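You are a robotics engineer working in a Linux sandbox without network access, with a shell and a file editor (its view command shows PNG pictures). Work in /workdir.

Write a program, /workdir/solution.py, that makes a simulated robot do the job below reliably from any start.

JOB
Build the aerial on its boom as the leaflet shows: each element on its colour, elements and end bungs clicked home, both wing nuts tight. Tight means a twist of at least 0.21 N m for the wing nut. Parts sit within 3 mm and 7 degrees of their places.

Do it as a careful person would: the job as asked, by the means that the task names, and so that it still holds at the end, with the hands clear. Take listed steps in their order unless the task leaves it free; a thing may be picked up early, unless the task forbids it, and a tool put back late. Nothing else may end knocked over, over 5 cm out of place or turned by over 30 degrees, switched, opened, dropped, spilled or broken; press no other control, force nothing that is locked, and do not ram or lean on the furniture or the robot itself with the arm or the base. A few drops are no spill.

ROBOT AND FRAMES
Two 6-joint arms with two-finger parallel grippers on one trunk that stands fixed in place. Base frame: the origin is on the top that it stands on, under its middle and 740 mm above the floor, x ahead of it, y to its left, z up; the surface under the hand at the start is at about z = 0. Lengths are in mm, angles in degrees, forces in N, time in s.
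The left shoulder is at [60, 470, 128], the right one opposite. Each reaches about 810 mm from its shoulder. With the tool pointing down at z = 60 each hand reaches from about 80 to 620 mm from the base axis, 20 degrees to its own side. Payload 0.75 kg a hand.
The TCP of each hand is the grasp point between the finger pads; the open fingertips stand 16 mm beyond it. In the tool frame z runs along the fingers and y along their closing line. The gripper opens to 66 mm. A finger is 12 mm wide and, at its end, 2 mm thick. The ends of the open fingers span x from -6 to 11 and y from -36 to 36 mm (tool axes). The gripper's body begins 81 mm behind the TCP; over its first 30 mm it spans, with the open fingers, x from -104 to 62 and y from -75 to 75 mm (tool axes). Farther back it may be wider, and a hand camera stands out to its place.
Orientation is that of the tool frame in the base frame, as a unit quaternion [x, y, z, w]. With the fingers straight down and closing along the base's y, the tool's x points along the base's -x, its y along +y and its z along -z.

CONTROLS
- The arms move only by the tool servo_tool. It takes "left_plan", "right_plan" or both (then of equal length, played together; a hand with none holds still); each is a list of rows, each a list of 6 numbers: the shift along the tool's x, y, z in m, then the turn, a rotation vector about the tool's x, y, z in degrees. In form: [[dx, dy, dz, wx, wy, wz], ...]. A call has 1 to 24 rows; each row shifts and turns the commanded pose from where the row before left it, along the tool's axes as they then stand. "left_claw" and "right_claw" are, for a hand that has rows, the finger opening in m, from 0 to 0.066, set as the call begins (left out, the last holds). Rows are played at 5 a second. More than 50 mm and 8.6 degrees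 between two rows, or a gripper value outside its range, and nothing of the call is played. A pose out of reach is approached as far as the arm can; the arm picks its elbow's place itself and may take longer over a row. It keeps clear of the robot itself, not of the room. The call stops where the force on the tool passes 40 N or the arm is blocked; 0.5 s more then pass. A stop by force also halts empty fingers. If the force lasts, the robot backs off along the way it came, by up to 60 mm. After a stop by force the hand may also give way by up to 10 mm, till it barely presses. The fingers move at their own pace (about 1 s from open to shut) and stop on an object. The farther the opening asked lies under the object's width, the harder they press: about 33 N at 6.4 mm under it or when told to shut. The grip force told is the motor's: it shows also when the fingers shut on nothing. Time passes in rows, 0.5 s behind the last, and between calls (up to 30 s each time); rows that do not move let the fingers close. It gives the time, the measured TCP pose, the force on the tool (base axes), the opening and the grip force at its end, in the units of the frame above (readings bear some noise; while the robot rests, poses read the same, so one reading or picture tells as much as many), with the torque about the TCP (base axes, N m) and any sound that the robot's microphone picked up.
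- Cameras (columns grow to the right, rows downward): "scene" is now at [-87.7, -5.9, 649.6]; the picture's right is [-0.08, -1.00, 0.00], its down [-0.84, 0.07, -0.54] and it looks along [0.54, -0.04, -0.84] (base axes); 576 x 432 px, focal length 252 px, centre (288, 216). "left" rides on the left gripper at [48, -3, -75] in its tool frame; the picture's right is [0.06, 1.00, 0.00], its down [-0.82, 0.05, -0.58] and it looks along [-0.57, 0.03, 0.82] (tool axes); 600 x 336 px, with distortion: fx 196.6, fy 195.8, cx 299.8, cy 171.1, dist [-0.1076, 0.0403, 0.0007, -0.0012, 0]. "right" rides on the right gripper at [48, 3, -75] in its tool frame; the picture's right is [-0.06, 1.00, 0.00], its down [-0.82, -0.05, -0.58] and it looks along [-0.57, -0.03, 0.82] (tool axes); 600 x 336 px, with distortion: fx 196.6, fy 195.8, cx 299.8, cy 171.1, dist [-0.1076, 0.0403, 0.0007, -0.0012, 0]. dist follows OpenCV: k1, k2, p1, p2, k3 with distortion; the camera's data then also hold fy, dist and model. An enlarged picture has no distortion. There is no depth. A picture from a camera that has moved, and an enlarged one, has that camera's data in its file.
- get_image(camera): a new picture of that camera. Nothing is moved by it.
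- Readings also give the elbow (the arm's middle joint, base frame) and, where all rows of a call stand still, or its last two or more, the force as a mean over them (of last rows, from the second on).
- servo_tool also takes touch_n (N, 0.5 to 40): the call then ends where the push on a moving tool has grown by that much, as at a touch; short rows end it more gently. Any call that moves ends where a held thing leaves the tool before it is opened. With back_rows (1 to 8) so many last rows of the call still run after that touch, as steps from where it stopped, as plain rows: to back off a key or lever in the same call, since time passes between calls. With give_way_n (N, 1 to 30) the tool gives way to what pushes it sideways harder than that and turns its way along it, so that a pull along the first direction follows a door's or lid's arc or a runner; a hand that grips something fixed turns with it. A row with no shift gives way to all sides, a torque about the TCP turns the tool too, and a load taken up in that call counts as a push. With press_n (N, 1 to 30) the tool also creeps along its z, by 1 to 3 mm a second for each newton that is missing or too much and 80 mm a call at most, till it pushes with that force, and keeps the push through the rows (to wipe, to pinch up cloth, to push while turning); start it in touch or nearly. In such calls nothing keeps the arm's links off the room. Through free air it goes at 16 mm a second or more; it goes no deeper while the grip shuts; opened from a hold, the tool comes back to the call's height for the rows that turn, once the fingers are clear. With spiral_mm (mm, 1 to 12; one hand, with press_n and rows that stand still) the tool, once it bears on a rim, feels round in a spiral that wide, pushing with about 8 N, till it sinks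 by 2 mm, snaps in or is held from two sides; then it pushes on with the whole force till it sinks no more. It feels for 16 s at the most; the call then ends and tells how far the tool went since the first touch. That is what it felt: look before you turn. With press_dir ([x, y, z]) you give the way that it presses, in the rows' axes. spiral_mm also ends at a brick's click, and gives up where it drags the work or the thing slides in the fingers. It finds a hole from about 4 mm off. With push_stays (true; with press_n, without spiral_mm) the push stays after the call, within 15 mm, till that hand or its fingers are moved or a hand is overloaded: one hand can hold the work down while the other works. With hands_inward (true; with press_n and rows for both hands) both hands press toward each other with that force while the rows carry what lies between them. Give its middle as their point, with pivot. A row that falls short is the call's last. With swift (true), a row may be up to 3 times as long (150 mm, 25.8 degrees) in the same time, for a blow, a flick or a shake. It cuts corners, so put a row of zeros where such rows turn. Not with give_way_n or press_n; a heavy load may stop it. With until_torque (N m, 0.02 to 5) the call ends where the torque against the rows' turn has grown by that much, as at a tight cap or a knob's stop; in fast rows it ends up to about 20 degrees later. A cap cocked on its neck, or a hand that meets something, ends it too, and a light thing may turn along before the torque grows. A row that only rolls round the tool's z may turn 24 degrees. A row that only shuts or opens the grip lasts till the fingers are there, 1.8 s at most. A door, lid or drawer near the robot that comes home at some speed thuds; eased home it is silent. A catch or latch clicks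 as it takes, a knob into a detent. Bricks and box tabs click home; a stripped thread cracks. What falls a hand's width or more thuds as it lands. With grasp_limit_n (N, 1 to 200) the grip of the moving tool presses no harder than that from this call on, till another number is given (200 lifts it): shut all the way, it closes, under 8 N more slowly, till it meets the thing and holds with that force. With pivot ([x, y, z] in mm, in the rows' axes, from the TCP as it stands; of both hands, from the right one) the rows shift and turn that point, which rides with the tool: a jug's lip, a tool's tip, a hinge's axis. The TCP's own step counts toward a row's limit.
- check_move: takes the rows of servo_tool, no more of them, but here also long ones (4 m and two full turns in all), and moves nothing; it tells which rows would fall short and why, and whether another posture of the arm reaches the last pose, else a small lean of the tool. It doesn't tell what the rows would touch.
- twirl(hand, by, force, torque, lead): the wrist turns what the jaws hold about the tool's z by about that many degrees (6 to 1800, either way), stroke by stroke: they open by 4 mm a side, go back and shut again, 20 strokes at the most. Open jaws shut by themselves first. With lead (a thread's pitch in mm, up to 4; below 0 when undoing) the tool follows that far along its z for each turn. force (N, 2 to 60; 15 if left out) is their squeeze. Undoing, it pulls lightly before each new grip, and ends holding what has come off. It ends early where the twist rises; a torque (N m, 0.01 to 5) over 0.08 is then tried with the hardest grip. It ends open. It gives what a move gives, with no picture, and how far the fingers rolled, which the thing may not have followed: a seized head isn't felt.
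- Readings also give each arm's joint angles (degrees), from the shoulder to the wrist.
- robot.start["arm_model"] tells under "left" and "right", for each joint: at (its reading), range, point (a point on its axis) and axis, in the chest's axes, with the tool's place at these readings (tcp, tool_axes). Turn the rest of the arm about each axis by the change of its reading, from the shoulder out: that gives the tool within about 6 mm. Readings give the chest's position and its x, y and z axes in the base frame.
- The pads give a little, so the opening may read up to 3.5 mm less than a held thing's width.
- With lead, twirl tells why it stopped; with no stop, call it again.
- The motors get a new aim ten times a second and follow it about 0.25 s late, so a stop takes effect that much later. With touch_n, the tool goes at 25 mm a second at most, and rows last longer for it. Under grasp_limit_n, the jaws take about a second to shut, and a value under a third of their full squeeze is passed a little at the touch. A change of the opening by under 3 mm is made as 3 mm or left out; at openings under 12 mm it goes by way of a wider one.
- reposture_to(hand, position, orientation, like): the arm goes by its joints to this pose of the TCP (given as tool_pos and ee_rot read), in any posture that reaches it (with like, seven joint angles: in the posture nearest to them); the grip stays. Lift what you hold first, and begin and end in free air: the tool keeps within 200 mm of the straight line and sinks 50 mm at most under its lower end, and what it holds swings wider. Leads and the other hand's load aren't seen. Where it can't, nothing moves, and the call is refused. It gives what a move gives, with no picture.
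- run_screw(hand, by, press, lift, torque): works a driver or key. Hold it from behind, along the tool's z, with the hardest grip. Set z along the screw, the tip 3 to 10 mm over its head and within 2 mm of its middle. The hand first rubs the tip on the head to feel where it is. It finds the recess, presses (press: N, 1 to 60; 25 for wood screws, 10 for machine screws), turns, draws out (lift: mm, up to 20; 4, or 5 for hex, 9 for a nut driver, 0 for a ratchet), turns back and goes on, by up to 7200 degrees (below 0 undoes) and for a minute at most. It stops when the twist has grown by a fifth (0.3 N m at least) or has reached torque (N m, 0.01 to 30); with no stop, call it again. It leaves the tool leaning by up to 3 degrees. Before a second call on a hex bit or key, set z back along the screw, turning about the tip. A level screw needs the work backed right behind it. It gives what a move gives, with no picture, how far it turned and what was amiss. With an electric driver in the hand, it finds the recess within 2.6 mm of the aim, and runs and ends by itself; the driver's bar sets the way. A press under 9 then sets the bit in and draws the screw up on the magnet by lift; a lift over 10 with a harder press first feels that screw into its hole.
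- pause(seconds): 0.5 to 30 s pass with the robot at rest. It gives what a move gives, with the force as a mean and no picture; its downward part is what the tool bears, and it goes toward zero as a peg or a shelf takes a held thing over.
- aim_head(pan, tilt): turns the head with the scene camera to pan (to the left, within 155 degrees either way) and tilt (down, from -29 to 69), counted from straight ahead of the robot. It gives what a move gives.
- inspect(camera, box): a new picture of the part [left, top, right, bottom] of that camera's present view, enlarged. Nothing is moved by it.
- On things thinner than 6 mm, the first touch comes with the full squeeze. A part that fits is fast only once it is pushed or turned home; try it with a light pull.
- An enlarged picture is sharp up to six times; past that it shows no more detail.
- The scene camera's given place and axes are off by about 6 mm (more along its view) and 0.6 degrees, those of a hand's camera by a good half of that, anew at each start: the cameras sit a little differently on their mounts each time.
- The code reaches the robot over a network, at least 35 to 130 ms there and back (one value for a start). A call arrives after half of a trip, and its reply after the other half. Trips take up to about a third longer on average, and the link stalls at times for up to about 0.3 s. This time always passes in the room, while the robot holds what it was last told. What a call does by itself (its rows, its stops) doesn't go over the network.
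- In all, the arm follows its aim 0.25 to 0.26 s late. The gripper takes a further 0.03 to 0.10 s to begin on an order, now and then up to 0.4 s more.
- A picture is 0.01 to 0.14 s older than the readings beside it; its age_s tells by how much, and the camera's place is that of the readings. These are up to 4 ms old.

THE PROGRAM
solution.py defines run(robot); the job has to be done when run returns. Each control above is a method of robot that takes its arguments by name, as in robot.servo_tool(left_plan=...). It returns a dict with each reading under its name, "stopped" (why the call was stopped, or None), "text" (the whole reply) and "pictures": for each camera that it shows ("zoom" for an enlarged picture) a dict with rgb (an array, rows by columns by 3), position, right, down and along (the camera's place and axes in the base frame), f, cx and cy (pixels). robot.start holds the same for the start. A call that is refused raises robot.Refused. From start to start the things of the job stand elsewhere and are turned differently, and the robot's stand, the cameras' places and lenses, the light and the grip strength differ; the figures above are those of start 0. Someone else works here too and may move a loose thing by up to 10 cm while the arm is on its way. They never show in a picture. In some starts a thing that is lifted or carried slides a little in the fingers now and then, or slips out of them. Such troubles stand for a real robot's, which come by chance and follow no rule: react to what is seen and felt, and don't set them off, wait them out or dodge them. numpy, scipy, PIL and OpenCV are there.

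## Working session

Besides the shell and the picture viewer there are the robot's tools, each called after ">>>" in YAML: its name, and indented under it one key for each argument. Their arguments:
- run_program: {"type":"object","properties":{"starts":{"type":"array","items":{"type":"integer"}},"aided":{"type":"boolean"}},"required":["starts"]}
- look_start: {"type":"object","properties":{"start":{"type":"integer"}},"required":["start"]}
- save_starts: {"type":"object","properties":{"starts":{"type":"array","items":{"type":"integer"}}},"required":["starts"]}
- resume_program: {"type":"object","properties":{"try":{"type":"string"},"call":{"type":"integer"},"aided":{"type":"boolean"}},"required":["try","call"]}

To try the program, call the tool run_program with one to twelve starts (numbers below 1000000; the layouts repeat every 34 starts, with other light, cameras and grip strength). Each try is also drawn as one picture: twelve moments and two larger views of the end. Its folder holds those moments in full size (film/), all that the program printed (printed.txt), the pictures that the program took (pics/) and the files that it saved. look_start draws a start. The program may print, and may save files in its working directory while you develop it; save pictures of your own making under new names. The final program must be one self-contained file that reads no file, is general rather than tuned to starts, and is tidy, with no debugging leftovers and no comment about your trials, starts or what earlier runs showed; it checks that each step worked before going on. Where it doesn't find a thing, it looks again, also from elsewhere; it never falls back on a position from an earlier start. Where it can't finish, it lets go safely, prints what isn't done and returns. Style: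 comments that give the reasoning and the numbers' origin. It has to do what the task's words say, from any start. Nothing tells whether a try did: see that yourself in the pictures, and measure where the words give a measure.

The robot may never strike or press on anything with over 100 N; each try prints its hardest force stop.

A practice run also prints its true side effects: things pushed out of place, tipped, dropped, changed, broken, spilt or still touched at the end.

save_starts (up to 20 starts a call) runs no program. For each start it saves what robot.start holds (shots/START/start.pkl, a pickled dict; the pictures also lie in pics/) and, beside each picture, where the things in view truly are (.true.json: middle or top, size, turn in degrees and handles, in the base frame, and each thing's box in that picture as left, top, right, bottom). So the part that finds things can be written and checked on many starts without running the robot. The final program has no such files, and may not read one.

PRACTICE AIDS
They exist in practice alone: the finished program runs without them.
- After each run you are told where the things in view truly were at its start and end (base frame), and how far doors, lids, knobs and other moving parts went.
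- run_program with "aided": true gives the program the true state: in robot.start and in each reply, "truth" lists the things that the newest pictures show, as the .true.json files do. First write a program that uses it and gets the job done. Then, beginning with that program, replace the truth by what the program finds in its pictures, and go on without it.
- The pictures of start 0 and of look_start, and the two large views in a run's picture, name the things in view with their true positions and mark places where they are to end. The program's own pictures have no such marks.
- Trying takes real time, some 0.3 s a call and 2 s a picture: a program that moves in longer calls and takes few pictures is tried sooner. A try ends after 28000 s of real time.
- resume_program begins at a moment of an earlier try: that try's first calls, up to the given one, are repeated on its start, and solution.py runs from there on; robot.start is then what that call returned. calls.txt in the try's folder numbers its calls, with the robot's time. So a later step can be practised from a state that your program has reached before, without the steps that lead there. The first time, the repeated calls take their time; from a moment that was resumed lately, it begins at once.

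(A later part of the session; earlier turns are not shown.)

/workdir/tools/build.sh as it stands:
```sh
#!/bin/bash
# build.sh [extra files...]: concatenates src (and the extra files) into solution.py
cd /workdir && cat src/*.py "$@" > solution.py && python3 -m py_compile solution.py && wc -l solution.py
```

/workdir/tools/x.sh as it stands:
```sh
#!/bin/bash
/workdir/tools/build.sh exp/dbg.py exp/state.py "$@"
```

```bash
cd /workdir; cat src/30_parts.py
```

```text
# ---------------------------------------------------------------------------------------------
# The parts, measured from close pictures. Each has its origin under its hole (or its middle),
# z up and x along the boom, as it sits when the aerial is built.
# ---------------------------------------------------------------------------------------------

SIDES = (1, -1)
UP = (0, 0, 1)
ELEMENT_LENGTHS = {"red": 176, "yellow": 164, "green": 152, "blue": 140, "white": 128}

# The boom's origin is on the table under its middle; x points to the white band.
BOOM_END, BOOM_TOP, BOOM_AXIS = 240.0, 45.0, 37.5
BANDS = {colour: -1.0 + 47.25 * k for k, colour in enumerate(ELEMENT_LENGTHS)}
LONG_STUD, SHORT_STUD = (-69.4, 83.0), (-183.2, 60.0)         # x, and the height of the tip


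def element_shape(colour):
    half = ELEMENT_LENGTHS[colour] / 2
    solids = [(box(18, 22, (13.5, 24), 1.0), colour), (box(18, 22, (9, 13.5), 0.3), colour),
              (rod((0, 8 - half, 18.6), (0, half - 8, 18.6), 3), "rod")]
    for s in SIDES:
        leg = [(s * 11, 0), (s * 11, 9), (s * 8, 9), (s * 8, 2), (s * 9.5, 0)]
        solids += [(plate(leg, 0, (-9, 9)), colour),
                   (rod((0, s * (half - 8), 18.6), (0, s * half, 18.6), 3.2), colour)]
    return Shape(solids, [(ring((0, 0, 9), UP, 3.1), (0, 0, -1))])


def nut_shape():
    wing = np.array([(6, 2.45), (12, 5), (16.5, 13.1), (14.5, 18.1), (9.4, 17.6), (4.8, 9)])
    solids = [(rod((0, 0, 0), (0, 0, 9.1), 6.8, 24), "steel")]
    solids += [(plate(wing * (s, 1), 1, (-1.7, 1.7)), "steel") for s in SIDES]
    return Shape(solids, [(ring((0, 0, 0), UP, 3.9), (0, 0, -1)), (ring((0, 0, 9.1), UP, 2.9), UP)])


def bung_shape():
    """Unlike the others, this has its origin under its head, with the spigot along z."""
    spigot = np.vstack([box(9.7, 9.7, (14, 22.2)), box(7.8, 7.8, (24.1, 24.2))[1::2]])
    return Shape([(box(17, 17, (0, 14), 1.5), "black"), (spigot, "black")])


def drilled_shape(width, height, paint):
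    return Shape([(box(width, width, (0, height)), paint)], [(ring((0, 0, height), UP, 3.3), UP)])


def dipole_shape():
    solids = [(box(44, 44, (9, 13), 0.3), "black")]
    bend = np.radians(np.linspace(0, 180, 7))
    for s in SIDES:
        rib = [(s * 14, 13), (s * 16.6, 13), (s * 16.6, 18.1), (s * 14.8, 18.1)]
        solids += [(plate(rib, axis, (-12.1, 12.1)), "black") for axis in (0, 1)]
        solids += [(box(44, (s * 8.1, s * 11.1), (0, 9)), "black"),
                   (rod((s * 14.1, -97.5, 10), (s * 14.1, 97.5, 10), 3), "rod")]
        arc = np.c_[14.1 * np.cos(bend), s * (97.5 + 14.1 * np.sin(bend)), np.full(7, 10.0)]
        solids += [(rod(a, b, 3, 12), "rod") for a, b in zip(arc, arc[1:])]
    return Shape(solids, [(ring((0, 0, 13), UP, 3.4), UP)])


def reflector_shape():
    solids = [(box((-18, 50), 22, (9, 13.5)), "black"),
              (box((36.5, 46.5), 22, (13.5, 84), 1.0), "black")]
    solids += [(box((-18, 50), (s * 8, s * 11), (0, 9)), "black") for s in SIDES]
    for z in (22, 50, 78):
        solids.append((rod((41.5, -118, z), (41.5, 118, z), 3), "rod"))
        solids += [(rod((41.5, s * 118, z), (41.5, s * 125, z), 3.2), "black") for s in SIDES]
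    return Shape(solids, [(ring((0, 0, 13.5), UP, 3.3), UP)])


def stud_solid(x, tip):
    """Both are 5 mm thick. The long one ends in a dome, the short one in a chamfer."""
    dome = [(2.5, 2.5), (1.6, 2.3), (0.8, 1.8), (0.2, 1.0), (0, 0)]
    end = dome if (x, tip) == LONG_STUD else [(0.9, 2.5), (0, 1.6)]
    return np.vstack([ring((x, 0, tip - back), UP, radius)
                      for back, radius in [(tip - BOOM_TOP, 2.5)] + end]), "steel"


def boom_shape():
    solids = [(box(2 * BOOM_END, 15, (30, BOOM_TOP), 0.4), "steel"),
              stud_solid(*LONG_STUD), stud_solid(*SHORT_STUD)]
    for colour, x in BANDS.items():
        peg = np.vstack([rod((x, 0, BOOM_TOP), (x, 0, 47), 2.1), ring((x, 0, 49), UP, 1.3)])
        solids += [(box((x - 11.7, x + 11.7), 15.2, (29.9, 45.1)), colour), (peg, "steel")]
    mouth = 5.4 * np.array([(-1, -1), (1, -1), (1, 1), (-1, 1)]) + (0, BOOM_AXIS)
    return Shape(solids, [(plate(mouth, 0, (s * BOOM_END,)), (s, 0, 0)) for s in SIDES])


def cradle_shape():
    solids = [(box(450, 23.5, (0, 9.5), 1.0), "wood")]
    for s in SIDES:
        solids.append((box((s * 208, s * 224), 60, (0, 30), 1.0), "wood"))
        solids += [(box((s * 208, s * 224), (k * 9, k * 18), (30, 42)), "wood") for k in SIDES]
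    return Shape(solids)


def finger_solids(opening):
    """In the tool's frame: wedges whose tips, 10 mm wide, stand 16.5 mm beyond the TCP."""
    def section(side, z, xs, ys):
        return [(x, side * (opening / 2 + y), z) for x in xs for y in ys]
    return [(section(s, 16.5, (-2.6, 7.3), (0.1, 2)) + section(s, -53.4, (-27, 21), (6.9, 33.8)),
             "black") for s in SIDES]


@functools.cache
def hand_shape(opening):
    """The whole gripper, for keeping clear. All but the fingers has 4 mm added, as a small error
    of tilt counts for more back there."""
    root = [(-34, -58), (-27, -42), (29, -42), (36, -58), (26, -81), (-26, -81)]
    housing = [(-36, -108), (-83, -84), (-104, -94), (-110, -122), (-72, -146), (-36, -139)]
    camera = [(34, -80), (55, -68), (69, -84), (55, -103), (34, -98)]
    body = [plate(root, 1, (s * (opening / 2 + 3), s * (opening / 2 + 36))) for s in SIDES]
    body += [box((-40, 37), 158, (-132, -77)), plate(housing, 1, (-28, 28)),
             plate(camera, 1, (-20, 20)), box((-44, 58), 90, (-240, -128))]
    return Shape(finger_solids(opening) + [(points, "black") for points in body])


def leaflet_shape():
    """A folded card that stands on the table, its front toward -x."""
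    return Shape([(plate([(-96, 0), (96, 0), (0, 265)], 1, (-210, 210)), "white")])


# A hold is the tool's pose in the part's frame, and the width that the fingers close on.
# `use` is "mount" for the hold that fits the part, "move" for one that turns it over or hands
# it on, "free" for one that only gets it out of a tight place, and "drag" for one that does so
# along the table, being unsafe for lifting.
Hold = collections.namedtuple("Hold", "tool width use")
FINGERTIPS = (2.3, 0, 16.5)         # the middle between their ends, in the tool's frame
X, Y, Z = np.eye(3)


def holds(tips, closing, approach, width, use="move", leans=()):
    """Both ways round of a hold whose fingertips end at `tips`. Leant about the closing line,
    it also reaches parts that lie far out or under something."""
    approach = approach / np.linalg.norm(approach)
    for across, lean in itertools.product((closing, -closing), (0, *leans)):
        tool = shift(*tips)
        tool[:3, :3] = np.column_stack([np.cross(across, approach), across, approach])
        tool = tool @ turn(*lean * Y * (across @ closing)) @ inv(shift(*FINGERTIPS))
        yield Hold(tool, width, "free" if lean and use != "drag" else use)


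class Kind:
    """What parts of one sort share. `folds` is how many turns about z look alike, and `rests`
    are the turns that put each stable face down; the hands lay it on the first `lays` of these."""

    def __init__(self, shape, folds=1, rests=(turn(),), hold_lists=(), spacing=3.0, roll=0.0,
                 lays=2):
        self.shape, self.cloud, self.roll = shape, shape.cloud(spacing), roll
        main = Shape([(shape.solids[0], "")])
        self.core = main.middle + 0.7 * (main.cloud(4.0) - main.middle)
        self.alike = [turn(z=360 * k / folds) for k in range(folds)]
        self.holds = list(itertools.chain(*hold_lists))
        self.rests = [self.on_table(rest) for rest in rests]
        self.lays = self.rests[:lays]

    def on_table(self, pose):
        """The pose, turned like this one, that lies on the table, its middle over the origin."""
        pose = shift(*-carry(pose, self.shape.middle)) @ pose
        return raised(pose, -carry(pose, self.shape.corners)[:, 2].min())

    def nearest(self, pose, like):
        """Of the poses that look the same as this one, the nearest to `like`."""
        return min((pose @ way for way in self.alike), key=lambda other: apart(other, like)[1])


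# A part is turned over by a slanted hold: taken with the hand leaning 45 degrees one way, it is
# put down with the hand leaning 45 degrees the other. Fingertips end 2 mm or more off the table.
LEANS = (18, -18, 32, -32)


def element_kind(colour):
    hold_lists = [holds((0, 0, 12), X, -Z, 18, "mount", LEANS),
                  holds((2.5, 0, 2), Y, -X - Z, 22), holds((-5, 0, 5.5), Y, -X, 22, leans=(18, 32)),
                  holds((-2, 0, 8), Y, Z - X, 22)]
    for along in (34, -34, 52, -52):
        hold_lists += [holds((-6, along, 18.6), Z, -X, 6, "free", (20, -20)),
                       holds((0, along, 11), X, -Z, 6, "free")]
    return Kind(element_shape(colour), 2, [turn(), turn(y=-90), turn(x=180)], hold_lists)


def nut_kind():
    """Pinched from tip to tip a wing nut rocks and shoots out, so that is only for dragging it.
    It is mounted by its boss, and turned over by one wing, whose edges are parallel, 8.2 mm apart
    and 29 degrees off its axis. A finger also fits between the wings, to take the boss's ends."""
    steep = (20, -20, 35, -35, 48, -48)
    hold_lists = [holds((0, 0, 2.5), Y, -Z, 13.6, "mount", LEANS),
                  holds((0, 0.5, 4.8), Z, -Y, 9.6, "free", (15, -15)),
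                  holds((0, -3.5, 10.5), X, -Y, 33, "drag", steep)]
    for side in SIDES:
        across, _, along = turn(y=29 * side)[:3, :3].T
        middle = 3.95 * side * across
        hold_lists += [holds(middle + 14.5 * along - 1.5 * Y, across, -Y - 1.15 * along, 8.2),
                       holds(middle + 17.5 * along - 3.5 * Y, across, -Y, 8.2, leans=(18, 32))]
        for lean in steep:      # if it has rolled, the fingers' lowest corner goes to the low tip
            level, up, ahead = (turn(z=17 * side) @ turn(x=lean))[:3, :3].T
            corner = carry(turn(z=17 * side), (0, -6, 12.5))
            hold_lists.append(holds(corner - 5 * np.sign(lean) * ahead, level, -up, 32.5, "drag"))
    # On its side it mostly rolls, by 17 degrees either way, till a wing touches the table. It can
    # also stand on the lower edge of one wing.
    rests = [turn()] + [turn(x=90) @ turn(z=roll) for roll in (17, -17, 0)]
    return Kind(nut_shape(), 2, rests + [turn(x=119.5), turn(y=44)], hold_lists, roll=12, lays=3)


def bung_kind():
    return Kind(bung_shape(), 4, [turn(), turn(x=90)],
                [holds((0, -5, 7), X, -Y, 17, "mount", LEANS), holds((0, -2, 5.5), X, -Y - Z, 17),
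                 holds((0, 0, 3.5), X, -Z, 17, leans=LEANS)])


def drilled_kind(width, height, paint):
    """These lie on a side only after a fall."""
    return Kind(drilled_shape(width, height, paint), 4, [turn(), turn(x=90)],
                [holds((0, 0, 6), X, -Z, width, "mount", LEANS),
                 holds((0, 0, height / 3), X, -Y - Z, width),
                 holds((0, 0, height / 2), X, -Y, width, leans=LEANS)])


def dipole_kind():
    return Kind(dipole_shape(), 2, hold_lists=[holds((0, 0, 4), Y, -Z, 44, "mount", (9, -9)),
                                               holds((0, 0, 5), X, -Z, 44, "free", LEANS)])


def reflector_kind():
    """It is mounted by its upright. If it falls on its back, it is righted by its foot."""
    return Kind(reflector_shape(), 1, [turn(), turn(y=87.5)],
                [holds((41.5, 0, 62), X, -Z, 10, "mount", LEANS),
                 holds((12, 0, 6), Y, X - Z, 22, "free", (8, -8))])


# Where a part belongs: the poses in the boom's frame that will do, the height of the tip of the
# peg or stud that it goes over, and the height in the part at which the hole for that begins.
Home = collections.namedtuple("Home", "seats tip roof", defaults=(None, None))


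class Thing:
    def __init__(self, name, kind, home=None):
        self.name, self.kind, self.shape, self.home = name, kind, kind.shape, home
        self.on_stud = home is not None and home.tip in (LONG_STUD[1], SHORT_STUD[1])
        self.pose = None                # in the base frame; None while it is not found
        self.seat = None                # its pose in the boom's frame, once it is mounted
        self.done = False               # mounted, and tight if it is a nut
        self.last_seen = None           # where its middle was before it was lost
        self.fallen = False             # whether it may lie propped on something since then
        self.mirages = []               # places where it seemed to be, but a hand didn't see it
        self.tries = collections.Counter()      # of each grip, since it was last in a hand

    @property
    def middle(self):
        return carry(self.pose, self.shape.middle)

    @property
    def rests(self):
        if not self.fallen:
            return self.kind.rests
        return [self.kind.on_table(turn(x, y) @ rest) for rest in self.kind.rests
                for x, y in ((0, 0), (17, 0), (-17, 0), (10, 22), (-10, 22), (10, -22), (-10, -22))]

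    def spread(self, pose):
        """How far it may be from a rough pose on the table; a round part can roll too."""
        axis = np.r_[0, 0, 0, pose[:3, 2]]
        deviations = (12, 12, 20, 8, 8, 6) if self.fallen else (6, 6, 2, 1.5, 1.5, 6)
        return np.diag(np.square(deviations)) + self.kind.roll ** 2 * np.outer(axis, axis)

    def lose(self, mirage=False):
        """Only the long parts can catch on the boom if they fall."""
        self.fallen |= (self.shape.radius > 40
                        and carry(self.pose, self.shape.corners)[:, 2].min() > 15)
        self.last_seen, self.pose, self.seat, self.done = self.middle, None, None, False
        self.mirages += [self.last_seen] * mirage


def all_things():
    """The parts in the leaflet's order, then what stays where it is."""
    def part(name, kind, seat, *peg):
        return Thing(name, kind, Home([seat @ way for way in kind.alike], *peg))

    def on_stud(name, kind, stud, z, roof):
        return part(name, kind, shift(stud[0], 0, z), stud[1], roof)

    bung, nut = bung_kind(), nut_kind()
    things = [part(name, bung, shift(side * (BOOM_END + 14), 0, BOOM_AXIS) @ turn(y=-90 * side))
              for name, side in zip(("first bung", "second bung"), SIDES)]
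    things += [part(colour + " element", element_kind(colour), shift(x, 0, 36), 49, 9)
               for colour, x in BANDS.items()]
    things += [on_stud("dipole", dipole_kind(), LONG_STUD, 36, 9),
               on_stud("block", drilled_kind(26, 16.7, "brass"), LONG_STUD, 49, 0),
               on_stud("cover", drilled_kind(41, 21.8, "orange"), LONG_STUD, 49, 19),
               on_stud("reflector", reflector_kind(), SHORT_STUD, 36, 9)]
    # A nut slides 6.5 mm down its stud before the thread takes; its wings may stand any way.
    things += [Thing(name, nut, Home([shift(x, 0, tip - 6.5) @ turn(z=yaw)
                                      for yaw in range(0, 360, 45)], tip, 0))
               for name, (x, tip) in (("first nut", LONG_STUD), ("second nut", SHORT_STUD))]
    things += [Thing("boom", Kind(boom_shape())), Thing("cradle", Kind(cradle_shape())),
               Thing("leaflet", Kind(leaflet_shape(), spacing=8.0))]
    return {thing.name: thing for thing in things}
```

```bash
cd /workdir; ls runs/069_start33/pics | tail -8; sed -n '700,1005p' runs/069_start33/calls.txt | awk '{printf "%s:%s ", $1, substr($4,1,3)}' | fold -w 200; echo; ls runs/069_start33/film; cat tools/sheet.py; cat $(ls runs/069_start33/pics/*.json | tail -1)
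```

```text
979_zoom.json
979_zoom.png
983_zoom.json
983_zoom.png
988_zoom.json
988_zoom.png
992_zoom.json
992_zoom.png
700:ins 701:ins 702:pau 703:ser 704:ser 705:ins 706:ser 707:ser 708:ins 709:ser 710:ser 711:ser 712:ins 713:ser 714:ser 715:ins 716:ser 717:ser 718:ser 719:ser 720:ser 721:ins 722:ser 723:ser 724:ins 
725:ins 726:ins 727:ins 728:ins 729:ins 730:ins 731:pau 732:ser 733:ser 734:ins 735:ser 736:ser 737:ins 738:ser 739:ser 740:ser 741:ser 742:ser 743:ins 744:ser 745:ser 746:ins 747:ins 748:ser 749:ser 
750:ser 751:ser 752:ser 753:ser 754:ser 755:ser 756:ser 757:ser 758:ser 759:ser 760:ser 761:ins 762:ser 763:ins 764:ins 765:ins 766:ins 767:ins 768:ins 769:ins 770:pau 771:ser 772:ser 773:ins 774:ser 
775:ser 776:ins 777:ser 778:ser 779:ser 780:ser 781:ser 782:pau 783:ser 784:ser 785:pau 786:ser 787:ser 788:ins 789:ins 790:ins 791:ins 792:ins 793:ins 794:ins 795:ins 796:ins 797:pau 798:ser 799:ser 
800:ins 801:pau 802:ser 803:ins 804:ser 805:ins 806:ser 807:ser 808:ser 809:ser 810:ser 811:pau 812:ser 813:ser 814:pau 815:ser 816:ser 817:ins 818:ins 819:ins 820:ins 821:ins 822:ins 823:ins 824:ins 
825:ins 826:pau 827:ser 828:ser 829:ins 830:pau 831:ser 832:ins 833:ser 834:ser 835:ins 836:ser 837:ser 838:ser 839:ser 840:ser 841:pau 842:pau 843:ins 844:ser 845:pau 846:ser 847:ser 848:pau 849:ser 
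850:ser 851:ins 852:pau 853:ser 854:ser 855:ser 856:ser 857:ser 858:ser 859:ser 860:ser 861:ser 862:ser 863:ser 864:ser 865:ser 866:ser 867:ser 868:ins 869:ins 870:ins 871:ins 872:ins 873:ins 874:ins 
875:ins 876:pau 877:ser 878:ser 879:ins 880:pau 881:ser 882:ser 883:ser 884:ins 885:ser 886:ser 887:ins 888:ser 889:ser 890:ser 891:ser 892:ser 893:ser 894:ser 895:ser 896:ser 897:pau 898:pau 899:ins 
900:ser 901:pau 902:ser 903:ser 904:pau 905:ser 906:ser 907:ins 908:ins 909:ins 910:ins 911:ins 912:ins 913:ins 914:ins 915:pau 916:ser 917:ser 918:ins 919:pau 920:ser 921:ser 922:ser 923:ins 924:ser 
925:ser 926:ser 927:ins 928:ser 929:ser 930:ser 931:ser 932:pau 933:ser 934:ser 935:pau 936:ser 937:ser 938:ins 939:ins 940:ins 941:ins 942:ins 943:ins 944:ins 945:ins 946:pau 947:ser 948:ser 949:ins 
950:ins 951:ser 952:ser 953:pau 954:ser 955:ser 956:ins 957:pau 958:ser 959:ins 960:pau 961:ser 962:ser 963:pau 964:ser 965:ser 966:ins 967:ins 968:ins 969:ins 970:ins 971:ins 972:ins 973:pau 974:ser 
975:ser 976:ins 977:pau 978:ser 979:ins 980:pau 981:ser 982:ser 983:pau 984:ser 985:ser 986:ins 987:ins 988:ins 989:ins 990:ins 991:ins 992:ins 993:pau 994:ser 995:ser 996:ins 997:pau 998:ser 999:ins 
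1000:pau 1001:ser 1002:ser 1003:pau 1004:ser 1005:ser 
00_0s.png
01_53s.png
02_99s.png
03_175s.png
04_292s.png
05_451s.png
06_731s.png
07_903s.png
08_1112s.png
09_1373s.png
10_1697s.png
11_2003s.png
import sys
from PIL import Image, ImageDraw
# usage: sheet.py out cols scale files...
out=sys.argv[1]; cols=int(sys.argv[2]); sc=float(sys.argv[3]); fs=sys.argv[4:]
ims=[Image.open(f).convert('RGB') for f in fs]
ims=[im.resize((int(im.width*sc),int(im.height*sc)),Image.LANCZOS) for im in ims]
w=max(i.width for i in ims); h=max(i.height for i in ims)
rows=(len(ims)+cols-1)//cols
s=Image.new('RGB',(w*cols,h*rows))
for k,im in enumerate(ims):
    s.paste(im,(w*(k%cols),h*(k//cols)))
    ImageDraw.Draw(s).text((w*(k%cols)+3,h*(k//cols)+3),'/'.join(fs[k].split('/')[-3::2]),fill=(255,0,255))
s.save(out)
{"position": [494.4, 80.0, 110.6], "right": [0.5577, -0.8296, -0.0241], "down": [-0.5923, -0.4182, 0.6887], "along": [-0.5814, -0.3698, -0.7246], "f": 346.0, "cx": 189.9, "cy": 235.2, "age_s": 0.035}
```

View /workdir/runs/069_start141/film.png

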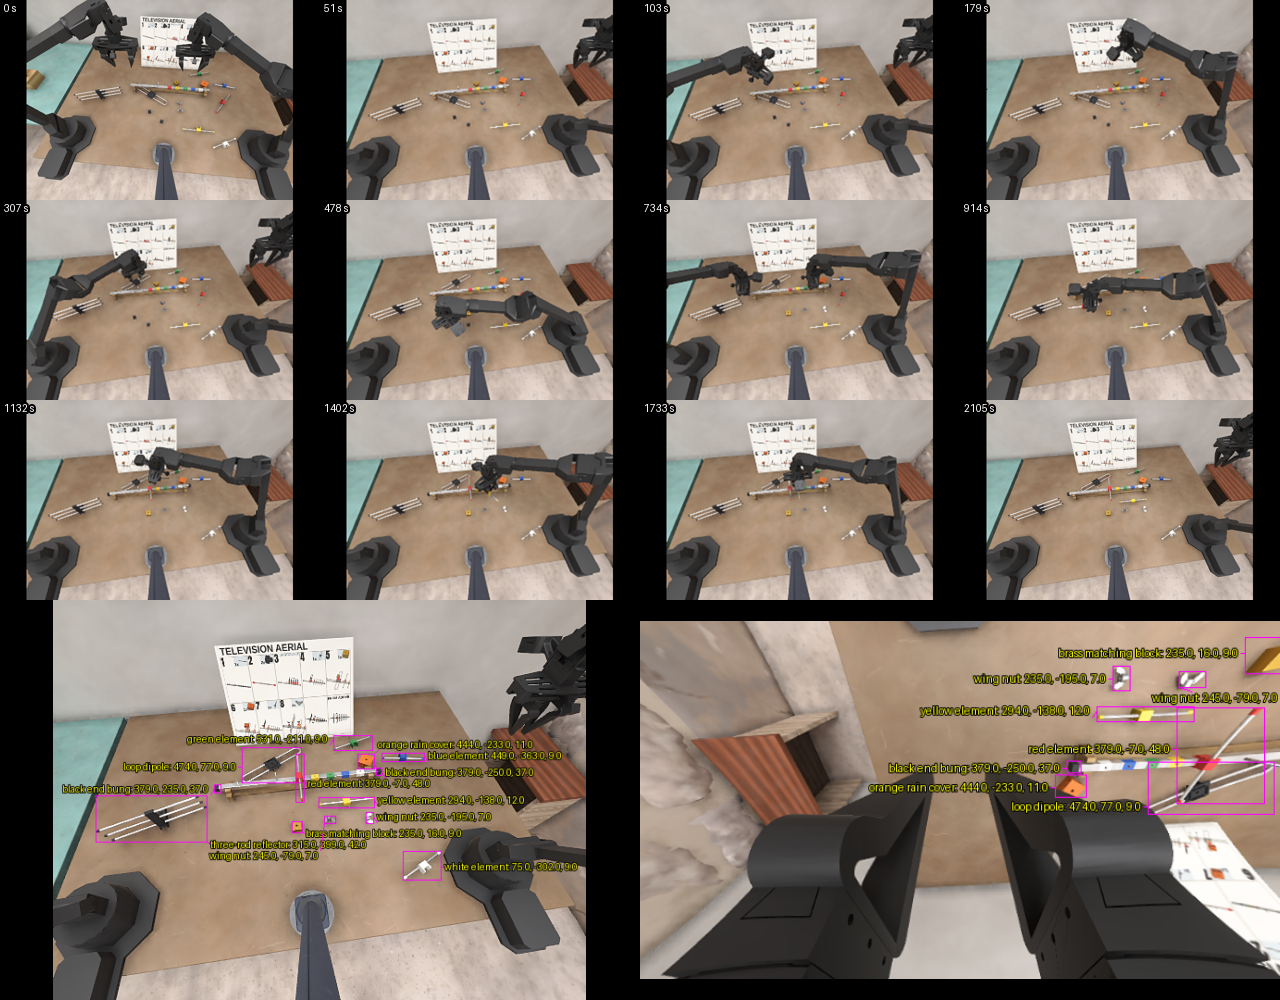

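```bash
cd /workdir
echo "DEBUG_TROUBLES=10" > /tmp/extra.py; tools/x.sh /tmp/extra.py; grep -c DBG solution.py
```

```text
2757 solution.py
39
```

>>> run_program:
  starts: [33,139,141]

```text
start 33: the program ran to its end; ended at 1762 s after 878 calls; force stops 8, the hardest at 236 N; side effects: none; picture: runs/070_start33/film.png
truly, at the start (base frame, mm): loop dipole middle [436.0, 93.0, 9.0], turned 60.0 degrees; brass matching block middle [516.0, -107.0, 9.0], turned 149.0 degrees; orange rain cover middle [233.0, -172.0, 11.0], turned -156.0 degrees; three-rod reflector middle [323.0, 350.0, 42.0], turned 0.0 degrees; red element middle [277.0, -391.0, 9.0], turned -89.0 degrees; yellow element middle [388.0, -548.0, 9.0], turned -142.0 degrees; green element middle [437.0, -120.0, 9.0], turned -157.0 degrees; blue element middle [215.0, -513.0, 9.0], turned 167.0 degrees; white element middle [118.0, -214.0, 9.0], turned -170.0 degrees; wing nut middle [469.0, -296.0, 7.0], turned -144.0 degrees; wing nut middle [469.0, -249.0, 7.0], turned 21.0 degrees; black end bung middle [269.0, -109.0, 12.0], turned -99.0 degrees; black end bung middle [307.0, -10.0, 12.0], turned -66.0 degrees; aerial boom middle [378.0, -110.0, 56.0], turned -90.0 degrees; leaflet middle [676.0, -102.0, 133.0], turned -93.0 degrees
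truly, at the end (base frame, mm): loop dipole middle [412.0, 71.0, 13.0], turned -7.0 degrees; brass matching block middle [516.0, -107.0, 9.0], turned 149.0 degrees; orange rain cover middle [233.0, -172.0, 11.0], turned -156.0 degrees; three-rod reflector middle [323.0, 350.0, 42.0], turned 0.0 degrees; red element middle [378.0, -107.0, 48.0], turned -90.0 degrees; yellow element middle [378.0, -154.0, 48.0], turned -90.0 degrees; green element middle [378.0, -201.0, 48.0], turned -90.0 degrees; blue element middle [378.0, -248.0, 48.0], turned 90.0 degrees; white element middle [379.0, -295.0, 48.0], turned 90.0 degrees; wing nut middle [469.0, -296.0, 7.0], turned -144.0 degrees; wing nut middle [469.0, -249.0, 7.0], turned 21.0 degrees; black end bung middle [379.0, -349.0, 37.0], turned 0.0 degrees; black end bung middle [377.0, 135.0, 37.0], turned -180.0 degrees; tool block middle [368.0, 770.0, 35.0], turned 0.0 degrees
Trying again: stopped in row 16 (left hand): the held thing left the tool; the commanded pose is now the measured one (call 663)
Trying again: stopped in row 16 (left hand): the held thing left the tool; the commanded pose is now the measured one (call 697)
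Trying again: stopped in row 5 (left hand): the force on the tool passed its limit at 132 N (the readings are from after the stop); the commanded pose is now the measured one (call 733)
Trying again: stopped in row 3 (left hand): the force on the tool passed its limit at 87 N (the readings are from after the stop); the commanded pose is now the measured one (call 738)
Trying again: stopped in row 5 (left hand): the force on the tool passed its limit at 95 N (the readings are from after the stop); the commanded pose is now the measured one (call 768)
Trying again: stopped in row 3 (left hand): the held thing left the tool; the commanded pose is now the measured one (call 773)
Trying again: no hand can get at the dipole (call 812)
Trying again: no hand can get at the dipole (call 832)
Trying again: no hand can get at the dipole (call 852)
Trying again: no hand can get at the dipole (call 872)
Stopped: the dipole can't be fitted (call 872)
Not done: dipole, block, cover, reflector, first nut, second nut (call 878)

start 139: the program ran to its end; ended at 1574 s after 966 calls; force stops 0; side effects: none; picture: runs/070_start139/film.png
truly, at the start (base frame, mm): 
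truly, at the end (base frame, mm): 
Trying again: the block is not where it was (call 345)
Stopped: the first bung can't be fitted (call 960)
Not done: first bung, second bung, red element, yellow element, green element, blue element, white element, dipole, block, cover, reflector, first nut, second nut (call 966)

start 141: the program ran to its end; ended at 2835 s after 1534 calls; force stops 4, the hardest at 41 N; side effects: none; picture: runs/070_start141/film.png
truly, at the start (base frame, mm): 
truly, at the end (base frame, mm): loop dipole middle [476.0, 75.0, 9.0], turned -150.0 degrees; brass matching block middle [234.0, 15.0, 9.0], turned 90.0 degrees; orange rain cover middle [444.0, -233.0, 11.0], turned -31.0 degrees; three-rod reflector middle [315.0, 399.0, 42.0], turned -163.0 degrees; red element middle [379.0, -7.0, 48.0], turned -90.0 degrees; yellow element middle [294.0, -135.0, 12.0], turned 0.0 degrees; green element middle [531.0, -211.0, 9.0], turned 17.0 degrees; blue element middle [449.0, -363.0, 9.0], turned 171.0 degrees; white element middle [75.0, -302.0, 9.0], turned 25.0 degrees; wing nut middle [231.0, -194.0, 7.0], turned -149.0 degrees; wing nut middle [245.0, -79.0, 7.0], turned -94.0 degrees; black end bung middle [379.0, 235.0, 37.0], turned 0.0 degrees; black end bung middle [379.0, -249.0, 37.0], turned 180.0 degrees
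Trying again: the red element can't be mounted as it is held (call 506)
Trying again: the red element sits too deep in the fingers (call 567)
Trying again: the red element sits too deep in the fingers (call 623)
Trying again: the red element sits too deep in the fingers (call 679)
Trying again: the red element sits too deep in the fingers (call 736)
Trying again: the red element does not go home (call 814)
Trying again: the red element can't be mounted as it is held (call 879)
Trying again: the yellow element sits too deep in the fingers (call 1005)
Trying again: the yellow element sits too deep in the fingers (call 1061)
Trying again: the yellow element sits too deep in the fingers (call 1117)
Trying again: the yellow element sits too deep in the fingers (call 1173)
Trying again: the yellow element does not go home (call 1245)
Trying again: the yellow element sits too deep in the fingers (call 1298)
Trying again: the yellow element sits too deep in the fingers (call 1352)
Trying again: the yellow element sits too deep in the fingers (call 1410)
Trying again: the yellow element sits too deep in the fingers (call 1467)
Trying again: the yellow element sits too deep in the fingers (call 1522)
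Stopped: the yellow element can't be fitted (call 1522)
Not done: yellow element, green element, blue element, white element, dipole, block, cover, reflector, first nut, second nut (call 1534)
```

```bash
cd /workdir; awk '/STATE 6[0-9][0-9]/{f=1} f' runs/070_start33/trace.txt | cut -c1-330 | head -120
```

```text
STATE 604 wall 1092 cpu 179 sim 1139
[v147]  slide 0.73 [-0.4  -0.09 -0.19 -0.   -0.   -0.01] 1.3
MOVE 613 white element right 0 mount [ 137. -232.   14.] mount
[v148]  spot white element 0.67 [ 1.1  -0.56  1.02  0.71  0.48  0.12]
[v149]  spot white element 0.66 [ 0.05  0.33 -0.9   0.14  0.52  0.22]
  closed 17.1 18 [ 0.42 -0.08  0.06  0.04  0.25 -0.03]
[v150]  grip white element 0.45 [-0.87 -0.14  1.2  -0.18 -1.02  0.05] 17.1
[v151]  grip white element 0.66 [ 1.2   0.29 -1.33  0.1   0.77 -0.07] 16.8
  aerial 0.7 [-0.1  -1.16 -0.36] [-0.05 -0.33 -0.01]
[v152]  boom 0.74 [-0.21 -1.13 -0.28] [-0.03 -0.34 -0.05]
  push 4 [ 0.3  -0.74  2.02  0.15 -0.31 -0.14] [ 0.33 -1.39 14.98] False
  push 10 [ 0.16 -0.95  0.89  0.26 -0.18 -0.25] [-0.41 -1.68 20.08] True
  aerial 0.61 [ 1.11 -0.23 -0.02] [-0.08 -0.16 -0.01]
[v153]  boom 0.62 [ 1.16 -0.25  0.16] [-0.07 -0.21  0.  ]
STATE 643 wall 1142 cpu 185 sim 1205
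[v154]  slide 0.72 [ 0.02 -0.37 -0.16 -0.02 -0.01  0.04] 2.3
MOVE 651 dipole left 6 free [436.  92.   9.] [260.  40.]
[v155]  spot dipole 0.75 [-0.98  1.78 -0.46 -0.04  1.14 -0.29]
[v156]  spot dipole 0.76 [-0.03 -0.1  -0.03 -0.13  0.31  0.06]
  closed 42.9 44 [ 0.33  0.39 -2.16 -0.45 -0.66  0.05]
Trying again: stopped in row 16 (left hand): the held thing left the tool; the commanded pose is now the measured one
STATE 667 wall 1168 cpu 188 sim 1245
[v157]  slide 0.72 [-0.02 -0.29 -0.11 -0.02 -0.01  0.03] 2.3
[v158]  on stud dipole 0.03 [-6.15 -3.74 -3.39 -0.01  0.04  0.03]
[v159]  search dipole [450.  85.] 0.66 0.66
[v160]  spot dipole 0.71 [-5.83  1.08  5.29 -0.35 -0.02  0.07]
MOVE 682 dipole left 6 free [448.  88.   8.] [260.  40.]
[v161]  spot dipole 0.76 [-0.11 -0.17  0.43 -0.01  0.45  0.  ]
[v162]  spot dipole 0.79 [-0.18  0.15 -0.29  0.05 -0.26 -0.06]
  closed 42.9 44 [-0.2   0.01 -0.05 -0.22  0.05  0.09]
Trying again: stopped in row 16 (left hand): the held thing left the tool; the commanded pose is now the measured one
STATE 701 wall 1219 cpu 201 sim 1305
[v163]  slide 0.73 [ 0.21 -0.3  -0.01  0.   -0.01  0.01] 2.3
[v164]  on stud dipole 0.05 [-7.04 -8.93 -3.87  0.09  0.17 -0.46]
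[v165]  search dipole [429.  13.] 0.51 0.51
[v166]  spot dipole 0.71 [-5.15  0.83  7.6  -1.94  2.07 -0.54]
MOVE 716 dipole left 0 mount [421.  21.   9.] [260.  10.]
[v167]  spot dipole 0.66 [-1.2  -0.63 -0.06  0.72  1.75 -0.41]
[v168]  spot dipole 0.68 [ 0.13  0.31  0.47 -0.01 -0.67 -0.08]
  closed 43.5 44 [-0.76  0.3  -0.77  0.06  0.33  0.02]
    #733 [1277] servo_tool {'left_plan': 22} t=1368 p=[420.5  39.5  28.6] q=[  49.6   51.5    0.    46.1    1.3   84.6 -122.7] F=[-3.  -2.3  2. ] T=[ 0.55 -0.02 -0.09] w=59.7 g=0 STOP stopped in row 5 (left hand): the force on the tool passed its limit at 132 N (the readings are from after the stop); the commanded pose is now th
Trying again: stopped in row 5 (left hand): the force on the tool passed its limit at 132 N (the readings are from after the stop); the commanded pose is now the measured one
    #734 [1278] pause {'seconds': 0.5} STOP stopped (left hand): the force on the tool passed its limit at 102 N (the readings are from after the stop); the commanded pose is now the measured one | 
    #735 [1279] servo_tool {'left_plan': 24} t=1370 p=[417.6  36.2  23.1] q=[  51.7   52.     0.    46.4   -3.3   83.9 -121.9] F=[ 0.9 -1.3  0.2] T=[-0.1  -0.03  0.02] w=43.5 g=29 STOP stopped in row 4 (left hand): the force on the tool passed its limit at 40 N (the readings are from after the stop); the commanded pose is now th
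[v169]  grip dipole 0.64 [-2.67  0.42 -1.46 -1.88 -6.45 -2.68] 43.5
    #738 [1286] servo_tool {'left_plan': 14} t=1374 p=[412.5  52.8  21.9] q=[  51.    51.7    0.    47.3   -3.2   87.5 -119.4] F=[ 0.7  2.3 -8.6] T=[-0.95 -0.13 -0.09] w=47.0 g=31 STOP stopped in row 3 (left hand): the force on the tool passed its limit at 87 N (the readings are from after the stop); the commanded pose is now th
Trying again: stopped in row 3 (left hand): the force on the tool passed its limit at 87 N (the readings are from after the stop); the commanded pose is now the measured one
    #739 [1290] pause {'seconds': 0.5} STOP stopped (left hand): the force on the tool passed its limit at 58 N (the readings are from after the stop); the commanded pose is now the measured one | 
STATE 743 wall 1295 cpu 216 sim 1385
[v170]  slide 0.71 [ 0.35 -0.84  0.07  0.01 -0.01 -0.  ] 2.3
[v171]  search dipole [428.  21.] 0.53 0.53
[v172]  spot dipole 0.69 [-5.75  0.43  8.09 -2.02  1.23 -0.47]
MOVE 757 dipole left 0 mount [418.  28.   9.] [260.  10.]
[v173]  spot dipole 0.68 [-1.33 -0.33 -0.64  0.57  1.81 -0.3 ]
[v174]  spot dipole 0.66 [ 0.6   0.24  0.95  0.12 -0.88  0.05]
  closed 43.5 44 [ 0.48  0.17  2.16  0.    0.01 -0.14]
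    #768 [1352] servo_tool {'left_plan': 19} t=1441 p=[419.   43.6  23.8] q=[  48.3   52.6    0.    45.2    4.6   86.4 -124.4] F=[-24.5  52.8   2.3] T=[ 0.55 -0.33  0.3 ] w=59.4 g=35 STOP stopped in row 5 (left hand): the force on the tool passed its limit at 95 N (the readings are from after the stop); the commanded pose is now
Trying again: stopped in row 5 (left hand): the force on the tool passed its limit at 95 N (the readings are from after the stop); the commanded pose is now the measured one
    #769 [1354] pause {'seconds': 0.5} STOP stopped (left hand): the force on the tool passed its limit at 86 N (the readings are from after the stop); the commanded pose is now the measured one | 
    #770 [1356] servo_tool {'left_plan': 7} t=1444 p=[407.6  32.9  22.6] q=[  53.4   51.6    0.    47.2   -5.3   84.2 -120.3] F=[ 1.2 -2.2  0.2] T=[-0.13 -0.17 -0.05] w=42.9 g=23 STOP stopped in row 1 (left hand): the force on the tool passed its limit at 236 N (the readings are from after the stop); the commanded pose is now th
[v175]  grip dipole 0.51 [ 0.28  0.33  2.17 -2.64 -6.55  1.6 ] 42.9
Trying again: stopped in row 3 (left hand): the held thing left the tool; the commanded pose is now the measured one
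STATE 777 wall 1367 cpu 231 sim 1455
[v176]  slide 0.46 [ 0.39  6.95  0.25  0.01 -0.01 -0.01] 2.3
[v177]  lifted 0.54 [[-226.2, 2.5, 36.0], [205.4, -8.5, 49.2]] [-1.8  -9.09 -1.32]
[v178]  search dipole [425.  75.] 0.52 0.0
[v179]  search dipole [416.  75.] 0.52 0.52
[v180]  spot dipole 0.64 [-1.49 -1.86  0.72 -0.98  0.86 -0.35]
  aerial 0.9 [ 1.6  -1.63 -0.26] [ 0.01  0.01 -0.14]
[v181]  boom 0.87 [ 1.7  -1.63 -0.26] [ 0.02  0.01 -0.14]
  centred [ 0.04 -4.98  0.  ] [ 0.31 -4.46 -2.72  0.06  0.08  0.02] [-4.   4.6  0.1]
[v182]  spot dipole 0.67 [-0.16 -0.18 -0.1  -0.11  0.01 -0.02]
Trying again: no hand can get at the dipole
STATE 816 wall 1502 cpu 281 sim 1579
[v183]  slide 0.73 [ 0.04  4.49 -0.1  -0.03 -0.01  0.05] 1.5
[v184]  spot dipole 0.66 [-0.12 -0.03  0.    0.01  0.08  0.02]
[v185]  spot dipole 0.64 [ 0.05  0.18  0.09 -0.08  0.01 -0.03]
Trying again: no hand can get at the dipole
STATE 836 wall 1577 cpu 321 sim 1638
[v186]  slide 0.75 [-0.05  0.16 -0.07 -0.03 -0.01  0.04] -3.0
[v187]  spot dipole 0.66 [ 0.3  -0.24 -0.14  0.   -0.07 -0.02]
[v188]  spot dipole 0.65 [-0.19  0.13  0.13  0.16  0.05  0.07]
Trying again: no hand can get at the dipole
STATE 856 wall 1652 cpu 360 sim 1696
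[v189]  slide 0.75 [-0.05  0.17 -0.06 -0.03 -0.01  0.04] -3.0
[v190]  spot dipole 0.65 [-0.06  0.12  0.09 -0.15 -0.02 -0.04]
[v191]  spot dipole 0.64 [ 0.08 -0.2  -0.15  0.04 -0.09  0.  ]
Trying again: no hand can get at the dipole
Stopped: the dipole can't be fitted
STATE 878 wall 1730 cpu 399 sim 1762
Not done: dipole, block, cover, reflector, first nut, second nut
```

```bash
cd /workdir; grep -E '^#(65[89]|66[0-7]|69[2-9]|70[01]|72[4-9]|73[0-9]|74[0-3]|76[4-9]|77[0-7]) ' runs/070_start33/log.txt | sed 's/; the commanded pose is now the measured one//g; s/(the readings are from after the stop)//' | cut -c1-330; cd runs/070_start33; python3 ../../tools/sheet.py /tmp/s.png 3 0.75 v155.jpg v156.jpg v160.jpg v162.jpg v166.jpg v167.jpg v168.jpg v169.jpg v175.jpg
```

```text
#658 [1158] inspect {'camera': 'left', 'box': [147, 0, 528, 213]} | 
#659 [1160] servo_tool {'left_plan': 6} t=1230 p=[440.2  98.   29.9] q=[42.2 43.4  0.  61.4  5.9 77.6 13.4] F=[ 0.8  0.4 -0.2] T=[ 0.07  0.06 -0.05] w=58.0 g=0 | 
#660 [1160] servo_tool {'left_plan': 4} t=1231 p=[440.6  97.9  26.8] q=[42.2 43.4  0.  62.   5.9 76.6 13.4] F=[ 1.1 -1.4  1. ] T=[ 0.06  0.04 -0.03] w=58.0 g=0 | 
#661 [1161] servo_tool {'left_plan': 4} t=1232 p=[440.4  98.2  23.9] q=[42.2 43.4  0.  62.5  6.  76.  13.4] F=[-0.7  0.9  0.7] T=[-0.02 -0.05 -0.01] w=58.0 g=0 | 
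#662 [1163] servo_tool {'left_claw': 0.0, 'left_plan': 7} t=1235 p=[440.2  98.3  22.6] q=[42.2 43.4  0.  62.7  6.  75.8 13.5] F=[-2.08  1.58  0.32] T=[-0.07 -0.04  0.02] w=42.9 g=29 | 
#663 [1165] servo_tool {'left_plan': 17} t=1238 p=[469.5 122.3  70.4] q=[38.  43.7  0.  52.9  6.4 86.8  9.6] F=[ 0.7  0.  -2.2] T=[-0.07 -0.05  0.04] w=25.5 g=0 STOP stopped in row 16 (left hand): the held thing left the tool | 
#664 [1166] pause {'seconds': 0.5} | 
#665 [1167] servo_tool {'left_claw': 0.008, 'left_plan': 7} t=1242 p=[469.1 122.3  69.1] q=[38.  43.7  0.  53.3  6.4 86.4  9.6] F=[-0.9   0.68 -0.47] T=[ 0.01 -0.01  0.  ] w=8.1 g=0 | 
#666 [1168] servo_tool {'left_plan': 7} t=1244 p=[468.6 123.   92.2] q=[38.  43.8  0.  48.8  6.4 91.7  9.7] F=[ 2.6 -2.4 -0.3] T=[ 0.05 -0.02 -0.04] w=8.1 g=0 | 
#667 [1168] pause {'seconds': 0.5} | 
#692 [1207] servo_tool {'left_plan': 4} t=1289 p=[451.3  93.9  21.4] q=[41.7 47.1  0.  56.1  6.1 79.7 14.5] F=[-2.3  2.7 -0.5] T=[-0.08 -0.01  0.  ] w=58.0 g=0 | 
#693 [1208] servo_tool {'left_plan': 4} t=1290 p=[455.   91.3  28.3] q=[41.7 47.1  0.  54.7  5.9 80.2 14.5] F=[-1.7  0.6  0. ] T=[ 0.01 -0.03  0.  ] w=58.0 g=0 | 
#694 [1208] servo_tool {'left_plan': 4} t=1292 p=[454.7  91.   26.9] q=[41.7 47.1  0.  55.1  6.  79.9 14.5] F=[-0.7  0.8 -0.3] T=[-0.05 -0.06  0.01] w=58.0 g=0 | 
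#695 [1209] servo_tool {'left_plan': 4} t=1293 p=[452.5  92.5  25. ] q=[41.7 47.1  0.  55.4  6.1 80.1 14.5] F=[ 1.5 -1.1  1.3] T=[0.03 0.   0.01] w=58.0 g=0 | 
#696 [1211] servo_tool {'left_claw': 0.0, 'left_plan': 7} t=1295 p=[453.   92.   24.9] q=[41.7 47.1  0.  55.4  6.2 79.9 14.5] F=[-0.25  0.28  0.4 ] T=[-0.03 -0.04  0.01] w=42.9 g=29 | 
#697 [1215] servo_tool {'left_plan': 17} t=1299 p=[470.2 125.2  77. ] q=[37.6 43.2  0.  52.6  6.5 87.6 10.7] F=[-0.7  0.4 -1.4] T=[-0.08 -0.03  0.01] w=18.8 g=0 STOP stopped in row 16 (left hand): the held thing left the tool | 
#698 [1216] pause {'seconds': 0.5} | 
#699 [1218] servo_tool {'left_claw': 0.008, 'left_plan': 7} t=1302 p=[469.9 125.3  75.3] q=[37.6 43.2  0.  53.1  6.5 87.2 10.7] F=[ 3.18 -2.61  0.69] T=[ 0.08  0.08 -0.04] w=8.1 g=0 | 
#700 [1219] servo_tool {'left_plan': 6} t=1304 p=[470.5 125.4 101.8] q=[37.6 43.3  0.  47.9  6.5 92.8 10.8] F=[ 3.9 -2.6  1.1] T=[0.03 0.09 0.01] w=8.1 g=0 | 
#701 [1219] pause {'seconds': 0.5} | 
#724 [1264] inspect {'camera': 'left', 'box': [200, 48, 506, 220]} | 
#725 [1266] servo_tool {'left_plan': 6} t=1355 p=[419.8  25.8  29.8] q=[  48.6   54.3    0.    40.8    6.8   86.6 -123.9] F=[ 0.5 -1.8  0.8] T=[0.09 0.08 0.02] w=58.0 g=0 | 
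#726 [1267] servo_tool {'left_plan': 4} t=1357 p=[417.3  29.5  21.3] q=[  48.6   54.3    0.    42.5    6.5   86.  -123.9] F=[-2.4  3.5  0.5] T=[-0.1  -0.06 -0.01] w=58.0 g=0 | 
#727 [1268] servo_tool {'left_plan': 4} t=1358 p=[417.6  27.5  25.1] q=[  48.6   54.3    0.    41.8    6.9   86.3 -123.6] F=[-2.1  2.3  0.3] T=[0.01 0.04 0.  ] w=58.0 g=0 | 
#728 [1269] servo_tool {'left_plan': 4} t=1360 p=[419.5  28.3  22. ] q=[  48.6   54.3    0.    42.3    6.3   85.6 -123.9] F=[ 2.2 -2.5  0.9] T=[0.08 0.01 0.01] w=58.0 g=0 | 
#729 [1270] servo_tool {'left_plan': 4} t=1361 p=[418.9  27.3  28.4] q=[  48.6   54.3    0.    41.     6.6   86.9 -123.9] F=[ 1.1 -1.9  1.2] T=[ 0.12  0.   -0.02] w=58.0 g=0 | 
#730 [1271] servo_tool {'left_plan': 4} t=1362 p=[417.2  27.9  22. ] q=[  48.6   54.3    0.    42.3    6.9   85.9 -123.8] F=[ 1.3 -0.4  0.6] T=[-0.01  0.   -0.07] w=58.0 g=0 | 
#731 [1272] servo_tool {'left_plan': 4} t=1364 p=[417.6  28.1  23.9] q=[  48.6   54.4    0.    41.9    6.9   86.3 -123.8] F=[-3.6  3.9 -0.5] T=[-0.06 -0.11 -0.01] w=58.0 g=0 | 
#732 [1274] servo_tool {'left_claw': 0.0, 'left_plan': 7} t=1366 p=[417.7  28.2  23.9] q=[  48.6   54.4    0.    41.9    6.9   86.3 -123.8] F=[-1.56  1.32 -0.01] T=[-0.03 -0.06  0.01] w=43.5 g=29 | 
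#733 [1277] servo_tool {'left_plan': 22} t=1368 p=[420.5  39.5  28.6] q=[  49.6   51.5    0.    46.1    1.3   84.6 -122.7] F=[-3.  -2.3  2. ] T=[ 0.55 -0.02 -0.09] w=59.7 g=0 STOP stopped in row 5 (left hand): the force on the tool passed its limit at 132 N  | 
#734 [1278] pause {'seconds': 0.5} STOP stopped (left hand): the force on the tool passed its limit at 102 N  | 
#735 [1279] servo_tool {'left_plan': 24} t=1370 p=[417.6  36.2  23.1] q=[  51.7   52.     0.    46.4   -3.3   83.9 -121.9] F=[ 0.9 -1.3  0.2] T=[-0.1  -0.03  0.02] w=43.5 g=29 STOP stopped in row 4 (left hand): the force on the tool passed its limit at 40 N  | 
#736 [1281] pause {'seconds': 0.5} | 
#737 [1281] inspect {'camera': 'left', 'box': [135, 64, 499, 268]} | 
#738 [1286] servo_tool {'left_plan': 14} t=1374 p=[412.5  52.8  21.9] q=[  51.    51.7    0.    47.3   -3.2   87.5 -119.4] F=[ 0.7  2.3 -8.6] T=[-0.95 -0.13 -0.09] w=47.0 g=31 STOP stopped in row 3 (left hand): the force on the tool passed its limit at 87 N  | 
#739 [1290] pause {'seconds': 0.5} STOP stopped (left hand): the force on the tool passed its limit at 58 N  | 
#740 [1292] servo_tool {'left_plan': 10} t=1380 p=[406.2  14.5  36.6] q=[  59.2   51.     0.    47.5  -18.9   81.6 -111.1] F=[-0.51  0.27 -1.44] T=[0.06 0.05 0.02] w=0.0 g=20 | 
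#741 [1293] servo_tool {'left_claw': 0.008, 'left_plan': 7} t=1382 p=[406.6  13.5  35.6] q=[  59.2   51.     0.    47.8  -18.9   80.9 -111. ] F=[ 2.74 -4.49 -0.66] T=[ 0.    0.03 -0.01] w=8.1 g=0 | 
#742 [1295] servo_tool {'left_plan': 6} t=1384 p=[394.5   9.1  64.2] q=[  60.5   49.1    0.    46.   -18.8   84.8 -111.4] F=[ 2.1 -3.1 -0.9] T=[0.01 0.05 0.05] w=8.1 g=0 | 
#743 [1295] pause {'seconds': 0.5} | 
#764 [1344] servo_tool {'left_plan': 4} t=1434 p=[416.7  34.7  41.7] q=[  48.1   52.4    0.    42.2    7.1   88.5 -119.8] F=[ 3.2 -3.3  0.2] T=[0.12 0.04 0.  ] w=58.0 g=0 | 
#765 [1344] inspect {'camera': 'left', 'box': [196, 48, 510, 224]} | 
#766 [1346] servo_tool {'left_plan': 6} t=1436 p=[416.2  35.8  24. ] q=[  48.4   52.4    0.    45.6    6.3   84.9 -119.8] F=[-2.7  1.8 -1.7] T=[-0.07 -0.01 -0.03] w=58.0 g=0 | 
#767 [1348] servo_tool {'left_claw': 0.0, 'left_plan': 7} t=1439 p=[416.4  35.4  26.8] q=[  48.4   52.4    0.    45.1    6.2   85.4 -119.7] F=[-2.59  3.01  0.06] T=[-0.05 -0.06 -0.01] w=43.5 g=30 | 
#768 [1352] servo_tool {'left_plan': 19} t=1441 p=[419.   43.6  23.8] q=[  48.3   52.6    0.    45.2    4.6   86.4 -124.4] F=[-24.5  52.8   2.3] T=[ 0.55 -0.33  0.3 ] w=59.4 g=35 STOP stopped in row 5 (left hand): the force on the tool passed its limit at 95 N  | 
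#769 [1354] pause {'seconds': 0.5} STOP stopped (left hand): the force on the tool passed its limit at 86 N  | 
#770 [1356] servo_tool {'left_plan': 7} t=1444 p=[407.6  32.9  22.6] q=[  53.4   51.6    0.    47.2   -5.3   84.2 -120.3] F=[ 1.2 -2.2  0.2] T=[-0.13 -0.17 -0.05] w=42.9 g=23 STOP stopped in row 1 (left hand): the force on the tool passed its limit at 236 N  | 
#771 [1358] pause {'seconds': 0.5} | 
#772 [1358] inspect {'camera': 'left', 'box': [135, 64, 499, 268]} | 
#773 [1364] servo_tool {'left_plan': 16} t=1448 p=[406.   33.4  47.7] q=[  53.4   51.1    0.    43.5   -5.1   89.2 -121. ] F=[ 1.8 -1.9  1. ] T=[0.05 0.08 0.  ] w=22.9 g=0 STOP stopped in row 3 (left hand): the held thing left the tool | 
#774 [1364] pause {'seconds': 0.5} | 
#775 [1366] servo_tool {'left_claw': 0.008, 'left_plan': 7} t=1452 p=[406.3  33.8  46.6] q=[  53.4   51.1    0.    43.7   -5.2   89.  -120.9] F=[ 1.51 -1.84  0.8 ] T=[0.07 0.01 0.02] w=8.1 g=0 | 
#776 [1367] servo_tool {'left_plan': 6} t=1454 p=[402.3  29.2  77.8] q=[  54.    51.2    0.    37.6   -5.2   95.  -121.2] F=[-2.3  3.6  0. ] T=[-0.01 -0.02  0.  ] w=8.1 g=0 | 
#777 [1367] pause {'seconds': 0.5} | 
```

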